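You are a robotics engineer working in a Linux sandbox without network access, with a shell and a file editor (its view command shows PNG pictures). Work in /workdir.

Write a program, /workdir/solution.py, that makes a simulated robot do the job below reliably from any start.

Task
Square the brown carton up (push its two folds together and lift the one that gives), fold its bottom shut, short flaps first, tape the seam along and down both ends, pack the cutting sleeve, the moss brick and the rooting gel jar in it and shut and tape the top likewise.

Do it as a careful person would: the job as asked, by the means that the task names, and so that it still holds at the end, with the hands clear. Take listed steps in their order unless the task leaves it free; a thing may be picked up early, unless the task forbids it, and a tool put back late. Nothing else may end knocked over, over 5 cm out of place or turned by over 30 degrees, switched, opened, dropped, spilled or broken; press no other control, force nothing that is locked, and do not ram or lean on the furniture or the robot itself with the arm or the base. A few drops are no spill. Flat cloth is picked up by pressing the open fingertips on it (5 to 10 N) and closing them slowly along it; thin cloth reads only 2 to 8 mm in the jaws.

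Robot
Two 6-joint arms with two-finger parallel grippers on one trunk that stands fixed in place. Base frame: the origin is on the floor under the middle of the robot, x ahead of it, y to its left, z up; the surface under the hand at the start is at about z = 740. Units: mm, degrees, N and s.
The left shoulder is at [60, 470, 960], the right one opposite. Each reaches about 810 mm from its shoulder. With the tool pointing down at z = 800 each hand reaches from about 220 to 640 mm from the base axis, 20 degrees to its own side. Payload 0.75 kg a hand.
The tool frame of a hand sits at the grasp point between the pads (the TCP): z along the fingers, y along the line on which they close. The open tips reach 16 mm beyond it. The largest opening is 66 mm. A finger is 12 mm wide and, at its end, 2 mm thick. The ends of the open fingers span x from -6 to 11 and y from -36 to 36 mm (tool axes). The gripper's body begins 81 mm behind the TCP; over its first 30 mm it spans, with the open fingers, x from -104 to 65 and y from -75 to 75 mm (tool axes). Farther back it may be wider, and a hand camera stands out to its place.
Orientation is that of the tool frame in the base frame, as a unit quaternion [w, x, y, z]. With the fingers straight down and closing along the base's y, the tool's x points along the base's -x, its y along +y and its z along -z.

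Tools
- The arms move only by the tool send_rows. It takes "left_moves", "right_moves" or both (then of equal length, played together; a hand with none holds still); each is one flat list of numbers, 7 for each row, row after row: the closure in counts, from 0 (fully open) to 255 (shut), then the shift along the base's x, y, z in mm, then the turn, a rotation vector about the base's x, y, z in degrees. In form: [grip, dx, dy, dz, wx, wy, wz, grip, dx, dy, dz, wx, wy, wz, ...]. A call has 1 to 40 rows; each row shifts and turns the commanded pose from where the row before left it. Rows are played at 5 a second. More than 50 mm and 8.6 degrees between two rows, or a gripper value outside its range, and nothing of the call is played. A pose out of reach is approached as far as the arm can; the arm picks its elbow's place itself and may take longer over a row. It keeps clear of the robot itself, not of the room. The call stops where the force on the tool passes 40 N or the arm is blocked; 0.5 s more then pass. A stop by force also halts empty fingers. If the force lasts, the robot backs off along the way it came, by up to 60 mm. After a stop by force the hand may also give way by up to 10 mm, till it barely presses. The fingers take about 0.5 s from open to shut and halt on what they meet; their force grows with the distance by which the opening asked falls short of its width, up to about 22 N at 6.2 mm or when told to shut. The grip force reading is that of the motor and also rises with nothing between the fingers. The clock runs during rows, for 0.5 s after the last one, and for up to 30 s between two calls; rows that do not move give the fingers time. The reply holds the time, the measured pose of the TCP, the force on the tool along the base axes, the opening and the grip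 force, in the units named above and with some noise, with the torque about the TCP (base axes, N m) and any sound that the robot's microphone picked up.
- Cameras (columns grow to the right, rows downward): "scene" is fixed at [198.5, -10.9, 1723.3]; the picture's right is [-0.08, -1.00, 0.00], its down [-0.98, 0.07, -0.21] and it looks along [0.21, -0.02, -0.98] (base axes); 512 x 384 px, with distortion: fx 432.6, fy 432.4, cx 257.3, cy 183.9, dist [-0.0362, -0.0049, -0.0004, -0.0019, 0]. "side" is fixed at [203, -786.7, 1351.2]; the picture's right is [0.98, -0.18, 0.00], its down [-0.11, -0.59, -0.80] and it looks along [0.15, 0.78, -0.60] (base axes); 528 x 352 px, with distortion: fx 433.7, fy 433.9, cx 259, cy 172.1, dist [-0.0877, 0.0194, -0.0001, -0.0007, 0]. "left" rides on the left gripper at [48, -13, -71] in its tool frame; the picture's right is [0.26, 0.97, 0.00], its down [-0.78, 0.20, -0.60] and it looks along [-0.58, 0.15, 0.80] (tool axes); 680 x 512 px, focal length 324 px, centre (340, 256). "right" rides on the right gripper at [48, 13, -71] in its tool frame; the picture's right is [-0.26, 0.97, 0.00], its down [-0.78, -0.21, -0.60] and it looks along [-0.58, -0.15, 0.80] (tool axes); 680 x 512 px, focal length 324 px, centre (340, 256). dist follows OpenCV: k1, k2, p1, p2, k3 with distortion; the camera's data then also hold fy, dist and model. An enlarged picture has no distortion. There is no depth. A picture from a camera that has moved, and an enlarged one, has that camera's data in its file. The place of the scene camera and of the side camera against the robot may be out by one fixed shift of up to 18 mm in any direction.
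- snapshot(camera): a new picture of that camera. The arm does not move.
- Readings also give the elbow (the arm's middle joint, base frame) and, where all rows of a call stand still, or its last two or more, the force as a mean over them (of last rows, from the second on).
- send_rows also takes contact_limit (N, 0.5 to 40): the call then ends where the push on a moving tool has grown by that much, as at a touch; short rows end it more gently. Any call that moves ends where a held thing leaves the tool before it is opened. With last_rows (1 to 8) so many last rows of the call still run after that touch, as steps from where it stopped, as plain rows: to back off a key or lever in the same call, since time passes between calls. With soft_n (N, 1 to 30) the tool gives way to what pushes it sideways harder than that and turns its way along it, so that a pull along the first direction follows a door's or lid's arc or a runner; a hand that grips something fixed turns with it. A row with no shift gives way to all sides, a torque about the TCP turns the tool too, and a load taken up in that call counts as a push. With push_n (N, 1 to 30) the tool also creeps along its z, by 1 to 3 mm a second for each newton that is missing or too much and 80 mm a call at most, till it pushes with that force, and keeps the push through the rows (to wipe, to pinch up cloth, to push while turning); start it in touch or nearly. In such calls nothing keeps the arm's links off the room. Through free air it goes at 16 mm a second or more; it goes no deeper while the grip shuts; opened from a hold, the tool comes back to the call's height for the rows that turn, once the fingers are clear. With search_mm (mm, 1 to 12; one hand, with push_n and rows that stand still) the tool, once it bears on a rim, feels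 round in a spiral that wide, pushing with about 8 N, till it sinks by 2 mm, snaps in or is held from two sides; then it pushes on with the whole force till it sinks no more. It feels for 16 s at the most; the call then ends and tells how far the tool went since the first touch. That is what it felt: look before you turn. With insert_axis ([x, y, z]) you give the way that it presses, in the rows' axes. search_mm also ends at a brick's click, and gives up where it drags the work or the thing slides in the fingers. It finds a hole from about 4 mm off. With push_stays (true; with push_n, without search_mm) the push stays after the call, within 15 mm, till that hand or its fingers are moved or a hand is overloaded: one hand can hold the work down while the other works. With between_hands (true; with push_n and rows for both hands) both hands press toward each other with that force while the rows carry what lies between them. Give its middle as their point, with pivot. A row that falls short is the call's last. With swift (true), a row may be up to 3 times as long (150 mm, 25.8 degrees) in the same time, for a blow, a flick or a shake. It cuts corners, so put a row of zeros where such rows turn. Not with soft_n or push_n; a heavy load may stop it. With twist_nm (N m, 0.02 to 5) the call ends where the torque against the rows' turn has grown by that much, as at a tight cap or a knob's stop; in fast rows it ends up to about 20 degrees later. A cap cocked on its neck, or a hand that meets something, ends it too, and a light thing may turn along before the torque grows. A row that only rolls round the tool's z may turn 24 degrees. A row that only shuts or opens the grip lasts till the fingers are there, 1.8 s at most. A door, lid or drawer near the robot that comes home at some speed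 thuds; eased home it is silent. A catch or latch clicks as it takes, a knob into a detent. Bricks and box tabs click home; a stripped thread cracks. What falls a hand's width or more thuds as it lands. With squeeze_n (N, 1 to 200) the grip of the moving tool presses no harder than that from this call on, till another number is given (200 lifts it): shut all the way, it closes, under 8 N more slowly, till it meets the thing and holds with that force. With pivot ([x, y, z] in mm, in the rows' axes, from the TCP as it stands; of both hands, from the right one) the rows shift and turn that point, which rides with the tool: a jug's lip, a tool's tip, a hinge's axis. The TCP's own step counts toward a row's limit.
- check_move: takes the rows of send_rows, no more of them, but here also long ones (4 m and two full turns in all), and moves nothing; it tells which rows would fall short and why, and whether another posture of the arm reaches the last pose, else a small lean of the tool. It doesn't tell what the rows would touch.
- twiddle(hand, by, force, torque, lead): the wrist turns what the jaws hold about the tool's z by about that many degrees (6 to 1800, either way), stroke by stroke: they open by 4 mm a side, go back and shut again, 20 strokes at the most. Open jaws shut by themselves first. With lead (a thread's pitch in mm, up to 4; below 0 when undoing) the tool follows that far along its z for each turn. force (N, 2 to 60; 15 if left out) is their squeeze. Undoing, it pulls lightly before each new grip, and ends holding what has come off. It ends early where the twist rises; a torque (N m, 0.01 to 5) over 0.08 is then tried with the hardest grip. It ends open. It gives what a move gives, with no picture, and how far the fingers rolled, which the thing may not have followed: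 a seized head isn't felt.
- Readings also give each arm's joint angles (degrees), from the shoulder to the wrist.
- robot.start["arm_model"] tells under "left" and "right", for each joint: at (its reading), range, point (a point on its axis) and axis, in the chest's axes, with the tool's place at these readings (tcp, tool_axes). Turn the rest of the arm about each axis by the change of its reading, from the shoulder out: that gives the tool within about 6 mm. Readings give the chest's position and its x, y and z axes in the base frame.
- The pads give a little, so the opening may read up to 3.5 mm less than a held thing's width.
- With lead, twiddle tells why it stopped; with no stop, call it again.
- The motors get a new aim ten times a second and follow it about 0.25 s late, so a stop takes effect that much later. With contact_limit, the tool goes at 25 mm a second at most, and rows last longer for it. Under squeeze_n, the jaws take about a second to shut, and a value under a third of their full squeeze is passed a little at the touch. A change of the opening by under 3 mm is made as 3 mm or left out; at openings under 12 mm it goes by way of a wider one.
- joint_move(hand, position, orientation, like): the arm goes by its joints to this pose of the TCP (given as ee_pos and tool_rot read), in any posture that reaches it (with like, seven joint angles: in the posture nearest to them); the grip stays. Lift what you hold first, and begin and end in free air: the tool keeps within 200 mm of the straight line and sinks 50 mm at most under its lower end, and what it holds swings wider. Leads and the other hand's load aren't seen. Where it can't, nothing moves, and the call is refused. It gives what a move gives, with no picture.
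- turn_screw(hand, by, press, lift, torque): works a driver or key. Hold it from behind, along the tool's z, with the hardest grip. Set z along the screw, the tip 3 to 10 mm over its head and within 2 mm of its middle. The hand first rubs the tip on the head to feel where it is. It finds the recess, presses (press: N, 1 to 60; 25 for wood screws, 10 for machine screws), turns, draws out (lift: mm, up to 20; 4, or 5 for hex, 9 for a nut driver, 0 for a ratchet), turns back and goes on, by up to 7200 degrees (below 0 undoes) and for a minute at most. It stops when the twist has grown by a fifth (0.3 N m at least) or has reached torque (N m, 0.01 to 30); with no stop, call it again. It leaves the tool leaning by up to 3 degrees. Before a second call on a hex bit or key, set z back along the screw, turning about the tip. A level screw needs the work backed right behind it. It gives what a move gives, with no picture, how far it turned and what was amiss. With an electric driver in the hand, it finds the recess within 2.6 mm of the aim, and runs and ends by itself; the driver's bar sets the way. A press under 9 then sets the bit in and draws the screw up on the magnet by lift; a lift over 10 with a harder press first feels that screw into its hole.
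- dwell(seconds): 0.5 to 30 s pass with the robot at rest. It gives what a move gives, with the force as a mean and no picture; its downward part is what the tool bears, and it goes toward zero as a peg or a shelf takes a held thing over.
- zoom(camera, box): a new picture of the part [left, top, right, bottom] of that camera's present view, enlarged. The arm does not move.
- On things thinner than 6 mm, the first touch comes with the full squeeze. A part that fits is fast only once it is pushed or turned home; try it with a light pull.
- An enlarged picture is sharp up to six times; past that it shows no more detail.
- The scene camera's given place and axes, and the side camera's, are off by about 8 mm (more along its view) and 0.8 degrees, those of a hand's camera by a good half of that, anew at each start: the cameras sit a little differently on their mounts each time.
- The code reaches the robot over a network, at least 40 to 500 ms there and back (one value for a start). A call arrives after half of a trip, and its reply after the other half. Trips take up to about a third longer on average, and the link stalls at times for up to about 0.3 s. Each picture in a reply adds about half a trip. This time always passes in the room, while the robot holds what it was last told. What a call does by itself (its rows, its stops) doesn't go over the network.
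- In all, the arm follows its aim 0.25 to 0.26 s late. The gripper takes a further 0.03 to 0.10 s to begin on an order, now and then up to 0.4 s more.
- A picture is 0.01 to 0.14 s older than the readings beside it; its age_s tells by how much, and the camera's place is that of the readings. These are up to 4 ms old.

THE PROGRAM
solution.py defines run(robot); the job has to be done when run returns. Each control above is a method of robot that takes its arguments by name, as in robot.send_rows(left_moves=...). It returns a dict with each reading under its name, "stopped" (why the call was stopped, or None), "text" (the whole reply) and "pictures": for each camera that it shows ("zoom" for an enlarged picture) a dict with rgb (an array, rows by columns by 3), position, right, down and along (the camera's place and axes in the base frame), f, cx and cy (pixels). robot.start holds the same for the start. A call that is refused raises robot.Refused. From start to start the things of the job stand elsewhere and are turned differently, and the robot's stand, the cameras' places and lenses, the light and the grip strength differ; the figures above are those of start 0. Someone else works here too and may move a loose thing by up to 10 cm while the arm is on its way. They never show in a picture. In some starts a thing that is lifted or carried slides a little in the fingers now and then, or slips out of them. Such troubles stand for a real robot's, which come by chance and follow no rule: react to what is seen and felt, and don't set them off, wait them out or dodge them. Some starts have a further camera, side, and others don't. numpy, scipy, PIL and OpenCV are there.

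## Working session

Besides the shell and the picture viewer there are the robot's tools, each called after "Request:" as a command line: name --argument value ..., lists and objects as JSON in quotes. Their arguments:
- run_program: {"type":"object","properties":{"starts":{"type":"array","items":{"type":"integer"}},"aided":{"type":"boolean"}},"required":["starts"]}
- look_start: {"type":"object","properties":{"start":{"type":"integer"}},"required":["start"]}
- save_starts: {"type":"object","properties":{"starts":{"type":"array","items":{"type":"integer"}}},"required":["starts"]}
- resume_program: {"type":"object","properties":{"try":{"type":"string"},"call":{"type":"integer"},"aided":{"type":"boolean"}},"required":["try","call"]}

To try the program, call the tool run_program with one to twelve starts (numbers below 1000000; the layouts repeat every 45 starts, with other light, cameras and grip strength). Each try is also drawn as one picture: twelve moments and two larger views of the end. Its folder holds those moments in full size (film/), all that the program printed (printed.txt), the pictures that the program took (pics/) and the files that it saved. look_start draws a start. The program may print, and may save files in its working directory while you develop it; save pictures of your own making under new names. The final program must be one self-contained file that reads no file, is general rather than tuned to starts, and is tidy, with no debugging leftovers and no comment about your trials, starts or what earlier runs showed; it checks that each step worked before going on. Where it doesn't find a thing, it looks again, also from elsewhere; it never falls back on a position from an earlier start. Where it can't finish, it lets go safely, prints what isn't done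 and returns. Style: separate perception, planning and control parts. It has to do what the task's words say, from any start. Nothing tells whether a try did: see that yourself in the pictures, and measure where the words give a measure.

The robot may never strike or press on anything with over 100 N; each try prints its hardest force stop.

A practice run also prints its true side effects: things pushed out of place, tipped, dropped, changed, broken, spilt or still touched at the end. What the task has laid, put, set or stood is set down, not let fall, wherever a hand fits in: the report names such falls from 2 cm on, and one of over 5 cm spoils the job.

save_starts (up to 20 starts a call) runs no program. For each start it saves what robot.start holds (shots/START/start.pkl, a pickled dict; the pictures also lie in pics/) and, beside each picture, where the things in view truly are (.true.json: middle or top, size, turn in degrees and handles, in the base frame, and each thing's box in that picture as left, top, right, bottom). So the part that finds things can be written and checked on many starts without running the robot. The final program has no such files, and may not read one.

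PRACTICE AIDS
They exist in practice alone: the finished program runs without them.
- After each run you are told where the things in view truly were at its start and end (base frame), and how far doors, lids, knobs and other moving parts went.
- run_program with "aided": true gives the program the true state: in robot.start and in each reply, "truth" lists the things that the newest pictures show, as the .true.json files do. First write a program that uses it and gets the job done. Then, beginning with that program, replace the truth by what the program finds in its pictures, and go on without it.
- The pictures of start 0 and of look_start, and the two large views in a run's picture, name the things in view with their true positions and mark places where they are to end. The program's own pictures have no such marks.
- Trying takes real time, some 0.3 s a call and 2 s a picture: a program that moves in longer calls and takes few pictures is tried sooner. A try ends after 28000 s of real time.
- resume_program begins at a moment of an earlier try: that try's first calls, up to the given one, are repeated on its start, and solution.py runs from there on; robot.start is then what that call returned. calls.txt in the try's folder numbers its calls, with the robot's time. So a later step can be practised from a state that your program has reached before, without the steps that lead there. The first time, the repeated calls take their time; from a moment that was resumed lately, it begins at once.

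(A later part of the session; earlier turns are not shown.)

```bash
cd /workdir && cat prog/00_head.py prog/42_carton.py prog/60_rig.py
```

```text
"""Square a flat carton up, shut and tape its bottom, pack three goods in it, shut and tape its top.

Parts: geometry, models (arms and things), perception, planning, control, and the job itself.
Units are mm, degrees and N, in the robot's base frame unless a name says otherwise.
"""
import contextlib
import itertools
import re
from collections import namedtuple

import cv2
import numpy as np
from numpy.linalg import norm
from scipy.spatial.transform import Rotation

HANDS = ("left", "right")
SIDE = {"left": 1, "right": -1}
OTHER = {"left": "right", "right": "left"}
OPEN, SHUT = 0, 255
JAW = 66.0
TIP = 16.0
TABLE = 740.0


class Setback(Exception):
    """A step did not go as planned; it may be tried again."""


class Unreachable(Setback):
    """The arm cannot take a pose, or finds no free way to it."""


class Stopped(Setback):
    """The robot ended a move early."""


class GiveUp(Exception):
    """The job cannot be finished."""


# ======================================================================================
# Perception: the carton, and the arms' errors against it
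# ======================================================================================

def silhouette_score(views):
    """A function that tells which share of the card in the views a carton state explains."""
    votes = [view.votes(is_carton, 4) for view in views]
    total = sum(np.maximum(vote, 0).sum() for vote in votes) + 1

    def score(carton):
        panels = carton.boxes().corners()
        return sum(view.tally(vote, panels) for view, vote in zip(views, votes)) / total

    return score


def search_carton(views, guess, reach, yaws):
    """The best place for a carton shaped like `guess`, within `reach` of it and turned by `yaws`."""
    score = silhouette_score(views)

    def placed(x):
        return guess.changed(x=x[0], y=x[1], yaw=x[2])

    shifts = np.arange(-(reach // 50), reach // 50 + 1) * 50
    trials = [vec(*guess.place[:2], guess.yaw) + step for step in itertools.product(shifts, shifts, yaws)]
    trials.sort(key=lambda x: -score(placed(x)))
    peaks = [climb(lambda x: score(placed(x)), x, (20, 20, 10)) for x in trials[:3]]
    best, _ = max(peaks, key=lambda peak: peak[1])
    steps = np.r_[6, 6, 0, 3, 0, 0, 8 * (guess.lying and guess.shear > 10), [0] * 8]
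    state, _ = climb(lambda state: score(Carton(guess.lying, state)), placed(best).state, steps, 3)
    return Carton(guess.lying, state)


def edge_clarity(view, edges, reach):
    """How clearly a view shows an edge within `reach` pixels of each edge point: from 0 to 1."""
    if not len(edges.panel):
        return np.zeros(0)
    strength = contrast(profiles(view, edges, np.arange(-reach - 1.5, reach + 1.6, 0.5))[0])[:, 3:-3].max(1)
    return strength ** 2 / (strength ** 2 + 0.04 ** 2)


def edge_support(views, boxes):
    """For each panel, how clearly the views show edges where it has them."""
    total, count = np.zeros((2, len(boxes.half)))
    for view in views:
        edges = visible_edges(boxes, view, 12)
        np.add.at(total, edges.panel, edge_clarity(view, edges, 1.5))
        np.add.at(count, edges.panel, 1)
    return total / (count + 6)


def scan_flaps(views, carton, pair, angles):
    """The carton with a pair of its upper flaps each at the angle that the views bear out best."""
    upper, supports = carton.upper.copy(), []
    for angle in angles:
        upper[pair::2] = angle
        supports.append(edge_support(views, carton.changed(upper=upper).boxes())[1::3][pair::2])
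    doubt = 0.001 * np.abs(np.reshape(angles, (-1, 1)) - carton.upper[pair::2])
    upper[pair::2] = np.array(angles)[(supports - doubt).argmax(0)]
    return carton.changed(upper=upper)


def refine_carton(views, carton, reaches):
    """The nearest state whose edges lie on the views', and the share of them that the views bear out."""
    loose = 0.1 if carton.upper[::2].max() > 30 else 6
    spread = np.r_[10, 10, 1.5, 5, 0.5, 0.5, 6, [2, 2, 2, 2] if carton.lying else [6, loose, 6, loose], [1] * 4]
    state, shares = fit_to_edges(views, lambda state: (Carton(carton.lying, state).boxes(), [None] * len(views)),
                                 carton.state, spread, reaches)
    return Carton(carton.lying, state), shares.mean()


def fit_carton(views, guess):
    """The state of the carton near a guess at it, and the share of its edges that the views bear out."""
    carton, _ = refine_carton(views, guess, (12, 6, 4))
    if not carton.lying:
        carton = scan_flaps(views, carton.changed(upper=guess.upper), 0, range(-12, 91, 3))
        if carton.upper[::2].max() < 30:
            carton = scan_flaps(views, carton, 1, range(0, 112, 3))
    return refine_carton(views, carton, (3, 2.5))


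def locate_carton(views, guesses):
    """The best fit for any of the guesses, the first of which is the likeliest, and its share of the edges."""

    def candidates():
        yield search_carton(views, guesses[0], 50, (-20, 0, 20))
        yield guesses[0]
        for guess in guesses:
            yield search_carton(views, guess, 150, range(-60, 61, 20) if guess.lying else range(-80, 91, 20))

    fits = []
    for candidate in candidates():
        fits.append(fit_carton(views, candidate))
        if fits[-1][1] > 0.62:
            break
    return max(fits, key=lambda fit: fit[1])


def has_moved(views, carton):
    """Whether close views fail to show the carton's outline where it should be."""
    found = [(view, visible_edges(carton.boxes(), view)) for view in views]
    clarity = np.concatenate([edge_clarity(view, edges.chosen(edges.outer), 6.5) for view, edges in found])
    return clarity.sum() < 0.62 * (len(clarity) + 3)


def bare_length(view, carton, side):
    """How many mm of the seam's half at the end `side`, and of the way down that end, have no tape."""
    top, end = Carton.RIM + Carton.CARD / 2, Carton.LONG / 2 + Carton.CARD
    line = [(side * x, top) for x in np.arange(1, end - 6, 3)] + [(side * end, top - z) for z in np.arange(6, 54, 3)]
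    pixels = view.project(np.array([[carton.at(x, y, z) for y in (-46, -38, -15, -8, 8, 15, 38, 46)] for x, z in line]))
    u, v, _ = chroma(view.tone(view.sample(pixels)))
    redness = u + 0.3 * v
    excess = np.minimum(redness[:, 2:4].mean(1), redness[:, 4:6].mean(1)) - redness[:, [0, 1, 6, 7]].mean(1)
    return 3 * np.count_nonzero(excess < 0.07)


def calibrate(views, carton):
    """Fit both arms' errors and the flat carton's place to the views; tells how well each agrees."""
    arms = {view.arm.hand: view.arm for view in views}

    def split(x):
        return carton.changed(x=x[0], y=x[1], yaw=x[2]), dict(zip(arms, x[3:].reshape(-1, 24)))

    def scene(x):
        flat, errors = split(x)
        return flat.boxes(), [view.arm.camera(view.q, errors[view.arm.hand]) for view in views]

    x = np.concatenate([[*carton.place[:2], carton.yaw], *(arm.errors for arm in arms.values())])
    prior = np.r_[x[:3], np.zeros(len(x) - 3)]
    spread = np.concatenate([[40, 40, 8], *(Arm.ERROR_SPREAD for _ in arms)])
    x, shares = fit_to_edges(views, scene, x, spread, (50, 35, 20, 10, 5, 3, 2.5), prior)
    carton, errors = split(x)
    for hand, arm in arms.items():
        arm.errors = errors[hand]
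    return carton, shares


# ======================================================================================
# Control
# ======================================================================================

class Drive:
    """Turns wanted joint angles into rows, allowing for the soft joints' sag and friction."""

    SAG = vec(0, 1.6, 0.6, 1.7, 1.0, 0)
    FRICTION = vec(0.14, 0.38, 0.34, 0.16, 0.21, 0.19)

    def __init__(self, arm, q):
        self.arm, self.goal, self.grip = arm, q, OPEN
        self.drift = np.zeros(6)
        self.told = arm.nominal(q - self.SAG * arm.levers(q))

    def step(self, q):
        """The shift and turn to command so that the arm comes to rest at `q`."""
        self.drift = np.clip(self.drift + (q - self.goal) / 0.15, -1, 1)
        levers = self.arm.levers(q)
        friction = self.FRICTION + vec(0, 0.71 * abs(levers[1]), 0, 0, 0, 0)
        p, R = self.arm.nominal(q - self.SAG * levers + friction * self.drift)
        row = np.r_[p - self.told[0], rotation_vector(R @ self.told[1].T)]
        self.goal, self.told = q, (p, R)
        return row

    def halt(self, q, grip, passed=()):
        """Note what a stop has left the arm told: the pose at `q`, or the nearest one on the rows `passed`."""
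        here = self.arm.nominal(q)
        line = [(p + (p1 - p) * t, rotation(rotation_vector(R1 @ R.T) * t) @ R)
                for (p, R), (p1, R1) in zip(passed, passed[1:]) for t in np.linspace(0, 1, 11)]
        self.goal, self.grip = q, grip
        self.told = min(line, key=lambda on: norm(on[0] - here[0]) + norm(rotation_vector(on[1] @ here[1].T)), default=here)

    def lag(self, q):
        """The shift and turn by which the tool, at readings `q`, is off its goal."""
        (p, R), (goal_p, goal_R) = self.arm.nominal(q), self.arm.nominal(self.goal)
        return p - goal_p, rotation_vector(R @ goal_R.T)

    def allow_for(self, q):
        """Take the present lag for an error of the command, to be made up by the next step."""
        shift, turn = self.lag(q)
        self.told = self.told[0] + shift, rotation(turn) @ self.told[1]
        self.drift = np.clip(self.drift + (self.goal - q) / 0.15, -1, 1)


class Rig:
    """Both arms with their grippers and cameras. All poses are true ones."""

    def __init__(self, robot):
        self.robot, self.reply = robot, robot.start
        self.arms = {hand: Arm(hand, robot.start) for hand in HANDS}
        self.drives = {hand: Drive(arm, self.q(hand)) for hand, arm in self.arms.items()}
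        self.whites = {hand: [] for hand in HANDS}
        self.room = Room()
        self.heard, self.laden = [], set()

    def q(self, hand):
        return self.arms[hand].reading(self.reply)

    def opening(self, hand):
        return self.reply[hand + "_gripper_width"]

    def pose(self, hand):
        return self.arms[hand].pose(self.q(hand))

    def goal(self, hand):
        return Way(*self.arms[hand].pose(self.drives[hand].goal), self.drives[hand].grip)

    def lag(self, hand):
        """How far the tool stands off where it was sent; it grows with the push against it."""
        return self.pose(hand)[0] - self.goal(hand).p

    def balls(self, hand):
        centres, radii = self.arms[hand].balls(self.q(hand)[None], self.opening(hand))
        return centres[0], radii

    def gauge(self, hand, grip=None, ignore=(), alone=False):
        opening = self.opening(hand) if grip is None else opening_of(grip)
        return self.room.gauge(self.arms[hand], opening, None if alone else self.balls(OTHER[hand]), ignore)

    def play(self, tracks, hold=0, retries=4, **options):
        """Send rows of joint angles and grip; raises Stopped if the robot ends them early."""
        rows, numbers = {hand: [] for hand in tracks}, []
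        trail = {hand: [self.drives[hand].told] for hand in tracks}
        for number, points in enumerate(zip(*tracks.values())):
            steps = [self.drives[hand].step(point[:6]) for hand, point in zip(tracks, points)]
            parts = int(max(max(norm(step[:3]) / 48, norm(step[3:]) / 8.4) for step in steps)) + 1
            numbers += [number] * parts
            for hand, point, step in zip(tracks, points, steps):
                self.drives[hand].grip = float(np.clip(point[6], OPEN, SHUT))
                rows[hand] += [[self.drives[hand].grip, *(step / parts).tolist()]] * parts
                trail[hand] += [self.drives[hand].told] * parts
        numbers += numbers[-1:] * hold
        for hand in tracks:
            rows[hand] += [[self.drives[hand].grip] + [0.0] * 6] * hold
        for first in range(0, len(numbers), 40):
            moves = {hand + "_moves": sum(rows[hand][first:first + 40], []) for hand in tracks}
            self.reply = self.robot.send_rows(**moves, **options)
            self.heard += re.findall(r"rip|snap|thud", " ".join(re.findall(r"heard.*", self.reply["text"])))
            reason = self.reply["stopped"]
            if reason:
                named = re.search(r"row (\d+)", reason)
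                last = int(np.clip(first + (int(named.group(1)) if named else 40), 1, len(numbers))) - 1
                for hand in tracks:
                    passed = trail[hand][max(0, last - 6):last + 2] if "row's line" in reason else []
                    self.drives[hand].halt(self.q(hand), rows[hand][last][0], passed)
                if "left the tool" not in reason:
                    raise Stopped(reason)
                if self.laden & set(tracks) or not retries:
                    self.laden -= set(tracks)
                    raise Stopped(reason)
                rest = {hand: track[min(numbers[last] + 1, len(track) - 1):] for hand, track in tracks.items()}
                return self.play(rest, min(hold, max(0, len(numbers) - last - 2)), retries - 1, **options)

    def move(self, ways, step=25.0, turn=6.0, **options):
        """Move the hands named in `ways` together, in straight lines through their waypoints."""
        self.play(joint_tracks(self.arms, {hand: self.goal(hand) for hand in ways}, ways, step, turn), **options)

    def go(self, hand, *way, **options):
        self.move({hand: way}, **options)

    def shift(self, hand, by, **options):
        self.go(hand, self.goal(hand).shifted(by), **options)

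    def set_grip(self, hand, grip, hold=3, **options):
        self.play({hand: [np.r_[self.drives[hand].goal, grip]]}, hold, **options)

    def wait(self, seconds):
        self.reply = self.robot.dwell(seconds=seconds)

    def settle(self, *hands):
        """Make up for what the hands, in free air, have fallen short."""
        for _ in range(3):
            lags = {hand: self.drives[hand].lag(self.q(hand)) for hand in hands}
            off = [hand for hand, (shift, turn) in lags.items() if norm(shift) > 1.2 or norm(turn) > 0.7]
            if not off:
                return
            for hand in off:
                self.drives[hand].allow_for(self.q(hand))
            self.play({hand: [np.r_[self.drives[hand].goal, self.drives[hand].grip]] for hand in off})
        for hand in hands:
            if norm(self.lag(hand)) > 8:
                self.stay(hand)
                raise Setback(f"the {hand} hand does not get to where it is sent")

    def stay(self, hand):
        """Tell an arm to be where it is, whatever it has made of the rows before."""
        with contextlib.suppress(self.robot.Refused):
            self.reply = self.robot.joint_move(hand=hand, position=list(self.reply[hand + "_ee_pos"]),
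                                               orientation=list(self.reply[hand + "_tool_rot"]),
                                               like=list(self.reply[hand + "_joint angles"]))
        self.drives[hand].halt(self.q(hand), self.drives[hand].grip)

    def travel(self, hand, goal, grip=None, ignore=()):
        """Take one hand to a posture or a waypoint by a way that touches nothing."""
        arm, drive = self.arms[hand], self.drives[hand]
        if isinstance(goal, Way):
            goal, grip = arm.joints(goal.p, goal.R), goal.grip
        grip = drive.grip if grip is None else grip
        path = plan_travel(arm, drive.goal, goal, self.gauge(hand, min(grip, drive.grip), ignore))
        track = [np.vstack([joint_line(a, b, 40), b][:1 + (stride(a, b) > 15)]) for a, b in zip(path, path[1:])]
        self.play({hand: [np.r_[q, grip] for q in np.vstack(track)]})
        shift, turn = drive.lag(self.q(hand))
        if norm(shift) > 15 or norm(turn) > 4:
            self.settle(hand)

    def approach(self, ways):
        """Bring the hands to their first waypoints, having made sure that they can follow the others."""
        if not reachable(self.arms, ways):
            raise Unreachable("the arms cannot follow the plan")
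        for hand, way in ways.items():
            self.travel(hand, way[0])
        self.settle(*ways)

    def rest(self, *hands):
        for hand in hands or HANDS:
            if stride(self.drives[hand].goal, rest_posture(self.arms[hand])) > 40 or self.drives[hand].grip != OPEN:
                self.travel(hand, rest_posture(self.arms[hand]), OPEN)

    def back_off(self, hand):
        """Open a hand and draw it out of whatever it is in."""
        p, R, _ = self.goal(hand)
        self.set_grip(hand, min(self.drives[hand].grip, grip_for(self.opening(hand) + 12)), squeeze_n=200)
        for way in (-R[:, 2] * 90, up(40) - R[:, 2] * 40, up(60), -R[:, 2] * 30):
            if reachable(self.arms, {hand: [Way(p, R), Way(p + way)]}):
                return self.shift(hand, way, step=10)

    def view(self, hand, alone=False):
        picture = self.robot.snapshot(camera=hand)["pictures"][hand]
        view = View(picture, self.arms[hand], self.q(hand), self.opening(hand), () if alone else self.balls(OTHER[hand]))
        if np.isfinite(view.white).all() and "unknown" in self.room.things:
            self.whites[hand].append(view.white)
        view.white = self.white(hand)
        view.mark_floor(self.room.edges)
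        return view

    def white(self, hand):
        return np.median(self.whites[hand] or [np.log([190.0] * 3)], axis=0)

    def look(self, hand, target, azimuth, elevation, distance):
        """A view of `target` from about the given side."""
        clearance = self.gauge(hand, OPEN)
        self.travel(hand, plan_look(self.arms[hand], clearance, target, azimuth, elevation, distance), OPEN)
        return self.view(hand)
```

```bash
cd /workdir && cat prog/30_things.py prog/40_view.py
```

```text
# ======================================================================================
# Models: the things
# ======================================================================================

class Carton:
    """A state of the carton.

    Its own x runs along the long walls, y across them and z to the end called upper. Walls and
    flaps are numbered round the tube from the long wall at -y. `shear` is the angle between
    two walls, and a flap's angle is 0 in line with its wall and 90 when shut.
    """

    LONG, SHORT, FLAP, CARD, RIM, LOW_RIM = 220.0, 150.0, 76.0, 3.5, 50.5, 47.0
    DOWN, NEARLY_DOWN, CREASED = 87.0, 72.0, 38.0
    X, Y, Z, YAW, LEAN, SHEAR, UPPER, LOWER = 0, 1, 2, 3, slice(4, 6), 6, slice(7, 11), slice(11, 15)

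    def __init__(self, lying, state):
        self.lying, self.state = lying, np.array(state, float)
        self.place, self.yaw, self.shear = self.state[:3], self.state[self.YAW], self.state[self.SHEAR]
        self.upper, self.lower = self.state[self.UPPER], self.state[self.LOWER]
        self.slant = self.SHORT * heading(self.shear)
        self.R = rotation([*self.state[self.LEAN], 0]) @ Rz(self.yaw) @ Rx(90 * lying)
        self.centre = self.place + self.R @ self.slant / 2 * lying

    @classmethod
    def flat(cls, x, y, yaw):
        """Flat on the table; (x, y) is the middle of the wall that lies lowest."""
        return cls(True, [x, y, TABLE + cls.CARD, yaw, 0, 0, 2] + [0] * 8)

    @classmethod
    def standing(cls, x, y, yaw):
        """Squared, and standing on its open flaps."""
        return cls(False, [x, y, TABLE + cls.RIM + cls.FLAP, yaw, 0, 0, 84] + [0] * 8)

    @classmethod
    def on_its_side(cls, x, y, yaw):
        """Shut at its upper end, and lying on a long wall."""
        return cls(True, [x, y, TABLE + cls.CARD, yaw, 0, 0, 90] + [90] * 4 + [0] * 4)

    @classmethod
    def upright(cls, x, y, yaw):
        """Standing on its shut bottom."""
        return cls(False, [x, y, TABLE + cls.RIM + cls.CARD / 2, yaw, 0, 0, 90] + [0] * 4 + [90] * 4)

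    def at(self, x, y, z):
        return self.centre + self.R @ vec(x, y, z)

    def facing(self, yaw):
        """The same standing carton, numbered from whichever long wall brings its yaw nearest to `yaw`."""
        turns = round((yaw - self.yaw) / 180)
        return self.changed(yaw=self.yaw + 180 * turns, upper=np.roll(self.upper, 2 * turns), lower=np.roll(self.lower, 2 * turns))

    def changed(self, **values):
        state = self.state.copy()
        for name, value in values.items():
            state[getattr(self, name.upper())] = value
        return Carton(self.lying, state)

    def folds(self):
        """The four creases between the walls, at half height."""
        first = -vec(self.LONG, 0, 0) / 2 - self.slant / 2
        steps = [vec(0, 0, 0), vec(self.LONG, 0, 0), vec(self.LONG, 0, 0) + self.slant, self.slant]
        return self.centre + (first + steps) @ self.R.T

    def boxes(self):
        """Twelve panels: each wall, followed by its upper and its lower flap."""
        folds, axis, parts = self.folds(), self.R[:, 2], []
        for i in range(4):
            a, b = folds[i], folds[(i + 1) % 4]
            along, middle, half = unit(b - a), (a + b) / 2, norm(b - a) / 2
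            inward, rim = np.cross(axis, along), (self.RIM, self.LOW_RIM)[i % 2]
            middle = middle - inward * self.CARD / 2
            parts.append((middle, np.c_[along, axis, inward], (half, rim, self.CARD / 2)))
            for end, angle in ((axis, self.upper[i]), (-axis, self.lower[i])):
                out = end * cosd(angle) + inward * sind(angle)
                parts.append((middle + end * rim + out * self.FLAP / 2, np.c_[along, out, np.cross(along, out)],
                              (half - 3, self.FLAP / 2, self.CARD / 2)))
        return Boxes(parts)


def disc(x, y, radius, *heights):
    return np.vstack([RING * radius + (x, y, z) for z in heights])


class Gun(namedtuple("Gun", "p R")):
    """The tape gun. Its origin is where the handle is gripped, x runs toward the head, z along the roll."""

    ROLLER, ROLLER_RADIUS, HALF_WIDTH = vec(217, -32, 0), 13.0, 29.0
    HUB, MIDDLE = vec(114.5, 27, 0), vec(80, 15, 0)
    HANDLE = CUBE * (66, 9.5, 14) - (12, 0, 0)
    CORES = {-1: disc(*HUB[:2], 37, -25), 1: disc(*HUB[:2], 37, 25)}
    ORANGE = (disc(*HUB[:2], 51.5, -25, 25), disc(*ROLLER[:2], 13.5, -24, 24),
              np.vstack([disc(152, 61, 1, -24, 24), disc(226, -23, 1, -24, 24)]))
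    PLATE = np.vstack([[(42, -15, -28), (42, 39, -28), (148, 38, -28)], disc(*ROLLER[:2], 12, -28)])

    @classmethod
    def posed(cls, point, local, yaw, pitch=0.0, roll=0.0):
        """With its own point `local` at `point`; it lies on its plate where pitch and roll are 0."""
        R = Rz(yaw) @ Ry(pitch) @ Rx(roll)
        return cls(point - R @ local, R)

    def on_table(self):
        return self._replace(p=self.p + up(TABLE + self.HALF_WIDTH - self.at(self.HUB)[2]))

    @property
    def angles(self):
        """Yaw, pitch and roll."""
        return vec(atand(self.R[1, 0], self.R[0, 0]), atand(-self.R[2, 0], norm(self.R[:2, 0])), atand(self.R[2, 1], self.R[2, 2]))

    def at(self, local):
        return self.p + local @ self.R.T

    def carried(self, p, R):
        """In the base frame, if this is the gun's pose in a tool at `p` and `R`."""
        return Gun(p + R @ self.p, R @ self.R)

    def boxes(self):
        parts = block((-79, -11, -15), (56, 11, 15)) + block((56, -26, -29), (167, 80, 29))
        return (parts + block((167, -47, -29), (232, 45, 29))).placed(self.p, self.R)


class Good(namedtuple("Good", "name size place yaw")):
    """One of the things to pack, lying with `size` along its x, y and z; `place` is under its middle."""

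    SIZES = {"cutting sleeve": (140, 42, 38), "moss brick": (85, 52, 32), "rooting gel jar": (48, 48, 40)}

    @property
    def round(self):
        return self.size[0] == self.size[1]

    @property
    def top(self):
        return self.place + up(self.size[2])

    def boxes(self):
        return Boxes([(self.place + up(self.size[2] / 2), Rz(self.yaw), vec(*self.size) / 2)])


class Bound(namedtuple("Bound", "middle facing")):
    """A straight border of the free table top."""

    def room(self, points):
        """How far these points lie inside it."""
        return (self.middle - points) @ heading(self.facing)


# ======================================================================================
# Perception: pictures, and how a model is compared with them
# ======================================================================================

FINGER = np.array([(x, y, 17.5) for x in (-2.5, 9.5) for y in (-0.7, 2)]
                  + [(x, y, -56) for x in (-37, 27.5) for y in (8, 26)])


def table_white(rgb):
    """The log colour of the table top, which is the commonest light grey in a picture."""
    tone = np.log(cv2.blur(rgb, (5, 5))[::4, ::4].reshape(-1, 3) + 4.0)
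    u, v, level = chroma(tone)
    grey = (level > np.log(70)) & (np.abs(u) < 0.2) & (np.abs(v) < 0.2) & (u + v < 0.3)
    if grey.sum() < 200:
        return np.full(3, np.nan)
    counts, us, vs = np.histogram2d(u[grey], v[grey], bins=40, range=[[-0.2, 0.2]] * 2)
    i, j = np.unravel_index(cv2.GaussianBlur(counts, (0, 0), 1.2).argmax(), counts.shape)
    return np.median(tone[grey & (np.hypot(u - us[i] - 0.005, v - vs[j] - 0.005) < 0.03)], axis=0)


def chroma(tone):
    """Red against green, green against blue, and the level, of colours in log units."""
    return tone[..., 0] - tone[..., 1], tone[..., 1] - tone[..., 2], tone[..., 1]


def is_card(tone):
    u, v, level = chroma(tone)
    return (u > 0.08) & (v > 0.09) & (v < 2.4 * u) & (u < 0.55) & (u < 1.25 * v) & (level > -1.7)


def is_warm(tone, low, high, saturation):
    """Whether a colour's hue lies in a range that runs from 0 for red to 1 for yellow."""
    green, blue = np.exp(tone[..., 1] - tone[..., 0]), np.exp(tone[..., 2] - tone[..., 0])
    return (1 - blue > saturation) & (green - blue > low * (1 - blue)) & (green - blue < high * (1 - blue))


def is_red(tone, saturation=0.33):
    return is_warm(tone, -0.2, 0.3, saturation)


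def is_orange(tone):
    return is_warm(tone, 0.3, 0.66, 0.42)


def is_carton(tone):
    """Card, or the tape on it."""
    return is_card(tone) | is_orange(tone)


def is_gun(tone):
    return is_red(tone) | is_orange(tone)


def is_yellow(tone):
    return is_warm(tone, 0.57, 0.95, 0.17)


def is_deep_yellow(tone):
    return is_warm(tone, 0.57, 0.95, 0.68)


def is_green(tone):
    u, v, _ = chroma(tone)
    return (u < -0.06) & (v > 0.2)


def is_grey(tone):
    u, v, level = chroma(tone)
    return (np.hypot(u, v) < 0.13) & (level > -1.2)


class View:
    """One picture of a hand's camera, with the camera's true place."""

    def __init__(self, picture, arm, q, opening, other_arm):
        self.rgb, self.arm, self.q = picture["rgb"], arm, q
        self.focal, self.centre = picture["f"], vec(picture["cx"], picture["cy"]) - 0.5
        self.size = vec(*self.rgb.shape[1::-1])
        self.image = cv2.GaussianBlur(self.rgb.astype(np.float32), (0, 0), 0.7)
        self.white = table_white(self.rgb)
        self.eye, self.axes = arm.camera(q)
        self.hidden = np.zeros(self.rgb.shape[:2], np.uint8)
        self.hidden[int(205 + 5 * opening):] = 1  # the fingers' carriages come into view as they shut
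        p, R = arm.pose(q)
        bodies = [p + ((FINGER + (0, opening / 2, 0)) * (1, side, 1)) @ R.T for side in (-1, 1)]
        bodies += [centre + 1.2 * radius * RING @ frame(centre - self.eye, self.axes[:, 0]).T
                   for centre, radius in zip(*other_arm) if self.depth(centre) > 2 * radius]
        self.hide(bodies)
        self.floor = np.zeros(self.hidden.shape, bool)

    def mark_floor(self, bounds):
        """Note where the picture looks past the table's edges, since the floor may have any colour but the gun's red."""
        rays = self.rays()
        points = self.eye + rays * (TABLE - self.eye[2]) / np.minimum(rays[..., 2:], -1e-6)
        self.floor = (rays[..., 2] < -0.2) & (np.min([bound.room(points) for bound in bounds], axis=0) < 8)
        self.floor &= ~is_red(self.tone(self.image), 0.6)

    def hide(self, bodies):
        """Leave out what some convex bodies, each given by points, cover."""
        for body in bodies:
            cv2.fillConvexPoly(self.hidden, cv2.convexHull(self.project(body).round().astype(np.int32)), 1)

    def hide_solid(self, boxes):
        """Leave out what some boxes cover, however near they are."""
        self.hidden[np.isfinite(boxes.hits(self.eye, self.eye + self.rays().reshape(-1, 3))).reshape(self.hidden.shape)] = 1

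    def depth(self, points):
        return (points - self.eye) @ self.axes[:, 2]

    def project(self, points, camera=None):
        eye, axes = camera or (self.eye, self.axes)
        local = (points - eye) @ axes
        return self.centre + self.focal * local[..., :2] / np.maximum(local[..., 2:], 5)

    def ray(self, pixels):
        flat = (pixels - self.centre) / self.focal
        return np.concatenate([flat, np.ones_like(flat[..., :1])], axis=-1) @ self.axes.T

    def rays(self):
        return self.ray(np.dstack(np.meshgrid(*map(np.arange, self.size))))

    def sample(self, pixels):
        return cv2.remap(self.image, pixels.astype(np.float32), None, cv2.INTER_LINEAR,
                         borderMode=cv2.BORDER_REPLICATE)

    def tone(self, colours):
        return np.log(colours + 4) - self.white.astype(np.float32)

    def shows(self, pixels):
        """Whether these pixels lie in the picture and show something else than the robot."""
        inside = ((pixels > 1) & (pixels < self.size - 2)).all(axis=-1)
        column, row = np.moveaxis(np.where(inside[..., None], pixels + 0.5, 0).astype(int), -1, 0)
        return inside & (self.hidden[row, column] == 0)

    def votes(self, belongs, shrink):
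        """A smaller map: 1 where the colour belongs to a thing, -1 where not, 0 where unknown."""
        tone = self.tone(self.image)
        fine = np.where(belongs(tone), ~self.floor, np.where(tone[..., 1] > -1.5, -1, 0)) * (1 - self.hidden)
        return cv2.resize(fine.astype(np.float32), None, fx=1 / shrink, fy=1 / shrink, interpolation=cv2.INTER_AREA)

    def tally(self, votes, bodies, screens=()):
        """The sum of the votes on some convex bodies, each given by points, but for what others screen."""
        mask = np.zeros(votes.shape, np.uint8)
        for number, body in enumerate([*bodies, *screens]):
            polygon = ((self.project(body) + 0.5) * votes.shape[1] / self.size[0] - 0.5) * 16
            cv2.fillConvexPoly(mask, cv2.convexHull(polygon.astype(np.int32)), int(number < len(bodies)), shift=4)
        return float(np.vdot(votes, mask))


class Edges(namedtuple("Edges", "panel local pixel normal outer")):
    """Points on the edges of panels, and where they are in one picture."""

    def chosen(self, which, offset=0.0):
        moved = self._replace(pixel=self.pixel + self.normal * np.reshape(offset, (-1, 1)))
        return Edges(*(field[which] for field in moved))

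    def misfit(self, boxes, view, camera=None):
        """How far, in pixels across each edge, the model lies from these points."""
        return ((view.project(boxes.points(self.panel, self.local), camera) - self.pixel) * self.normal).sum(1)


def visible_edges(boxes, view, spacing=8.0):
    """The edges of thin panels that a view should show, with normals that point off the panel."""
    panel, local, tangent, outward = [], [], [], []
    for i, (centre, axes, half) in enumerate(boxes):
        facing = np.sign((view.eye - centre) @ axes[:, 2])
        for run, side in itertools.product((0, 1), (-1, 1)):
            count = max(2, int(2 * half[run] / spacing))
            points = np.full((count, 3), facing)
            points[:, run], points[:, 1 - run] = (np.arange(count) + 0.5) / count * 2 - 1, side
            local.append(points)
            panel += [i] * count
            tangent += [axes[:, run]] * count
            outward += [axes[:, 1 - run] * side] * count
    panel, local, tangent, outward = np.array(panel), np.vstack(local), np.array(tangent), np.array(outward)
    points = boxes.points(panel, local)
    pixel, distance = view.project(points), norm(points - view.eye, axis=1)
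    normal = unit(view.project(points + tangent) - pixel)[:, ::-1] * (1, -1)
    width = ((view.project(points + outward) - pixel) * normal).sum(1)
    normal *= np.sign(width)[:, None]

    def gap(probe):
        return (boxes.hits(view.eye, probe) - 1) * distance

    def clear(mm):
        return np.isinf(gap(view.eye + view.ray(pixel + normal * (mm * view.focal / distance)[:, None])))

    seen = view.shows(pixel) & (view.depth(points) > 30) & (np.abs(width) * distance > 0.2 * view.focal)
    seen &= (gap(points - 0.3 * outward) > -0.8) & (gap(points - 5 * outward) > -0.8)
    seen &= np.abs(gap(points + 1.5 * outward)) > 0.4
    return Edges(panel, local, pixel, normal, clear(9) & clear(18)).chosen(seen)


def profiles(view, edges, offsets):
    """Colours across each edge point, and whether the picture shows them."""
    pixels = edges.pixel[:, None] + edges.normal[:, None] * offsets[:, None]
    along = edges.normal[:, None, ::-1] * (1, -1)
    return sum(view.sample(pixels + along * k) for k in (-1.5, 0, 1.5)) / 3, view.shows(pixels)


def nearest_outline(view, edges, reach):
    """Move outer edge points to the nearest place where card gives way to the table."""
    if not len(edges.panel):
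        return edges
    offsets = np.arange(-reach - 6, reach + 7.0)
    colours, shown = profiles(view, edges, offsets)
    tone = view.tone(colours)
    u, v, level = chroma(tone)
    card = is_card(tone) & shown
    grey = ~card & shown & (level > -0.9) & (np.hypot(u, v) < 0.2)

    def at(array, k):
        return array[:, 6 + k:len(offsets) - 6 + k]

    border = at(card, -6) & at(card, -3) & at(card, 0) & ~at(card, 1) & (at(grey, 3) | at(grey, 5) | at(grey, 6))
    nearest = np.where(border, np.abs(offsets[6:-6]), np.inf).argmin(1)
    return edges.chosen(border.any(1) & edges.outer, offsets[6 + nearest] + 0.5)


def contrast(colours):
    """The strength of the change at each place of the profiles, mostly of its hue."""
    change = (colours[:, 2:] - colours[:, :-2]) / (colours[:, :6].mean((1, 2))[:, None, None] + 10)
    level = change.mean(2)
    return np.pad(np.sqrt(level ** 2 + 4 * ((change - level[..., None]) ** 2).mean(2)), ((0, 0), (1, 1)))


def nearest_edges(view, edges, reach):
    """Move edge points to the first clear step in the picture, coming from their panel."""
    if not len(edges.panel):
        return edges
    offsets = np.arange(-reach - 3, reach + 3.1, 0.5)
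    colours, shown = profiles(view, edges, offsets)
    strength = contrast(colours)
    middle = strength[:, 6:-6]
    peak = (middle >= strength[:, 5:-7]) & (middle > strength[:, 7:-5])
    peak &= (middle > 0.035) & (middle > 0.35 * middle.max(1, keepdims=True))
    i, j = np.arange(len(peak)), peak.argmax(1) + 6
    before, top, after = strength[i, j - 1], strength[i, j], strength[i, j + 1]
    offset = offsets[j] + 0.25 * (before - after) / np.minimum(before - 2 * top + after, -1e-9)
    tone = view.tone(colours)
    return edges.chosen(peak.any(1) & shown.all(1) & is_card(tone[i, j - 5]) & (tone[:, -1, 1] > -1.9), offset)


def fit_to_edges(views, scene, x, spread, reaches, prior=None):
    """Refine `x`; `scene(x)` gives the panels and a camera pose (or None) for each view.

    Also gives, for each view, the share of the model's edge points that the picture bears out.
    """
    prior = x if prior is None else prior
    for reach in reaches:
        boxes, cameras = scene(x)
        for view, camera in zip(views, cameras):
            view.eye, view.axes = camera or (view.eye, view.axes)
        expected = [visible_edges(boxes, view) for view in views]
        search = nearest_outline if reach > 6 else nearest_edges
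        found = [search(view, edges, reach) for view, edges in zip(views, expected)]

        def residuals(trial):
            boxes, cameras = scene(trial)
            misfits = [edges.misfit(boxes, view, camera) for edges, view, camera in zip(found, views, cameras)]
            return np.concatenate(misfits) / max(0.5, reach / 5)

        x = robust_fit(residuals, x, prior, spread, rounds=2)
    boxes, cameras = scene(x)
    shares = [(np.abs(edges.misfit(boxes, view, camera)) < 1.3).sum() / max(len(wanted.panel), 1)
              for edges, wanted, view, camera in zip(found, expected, views, cameras)]
    return x, np.array(shares)
```

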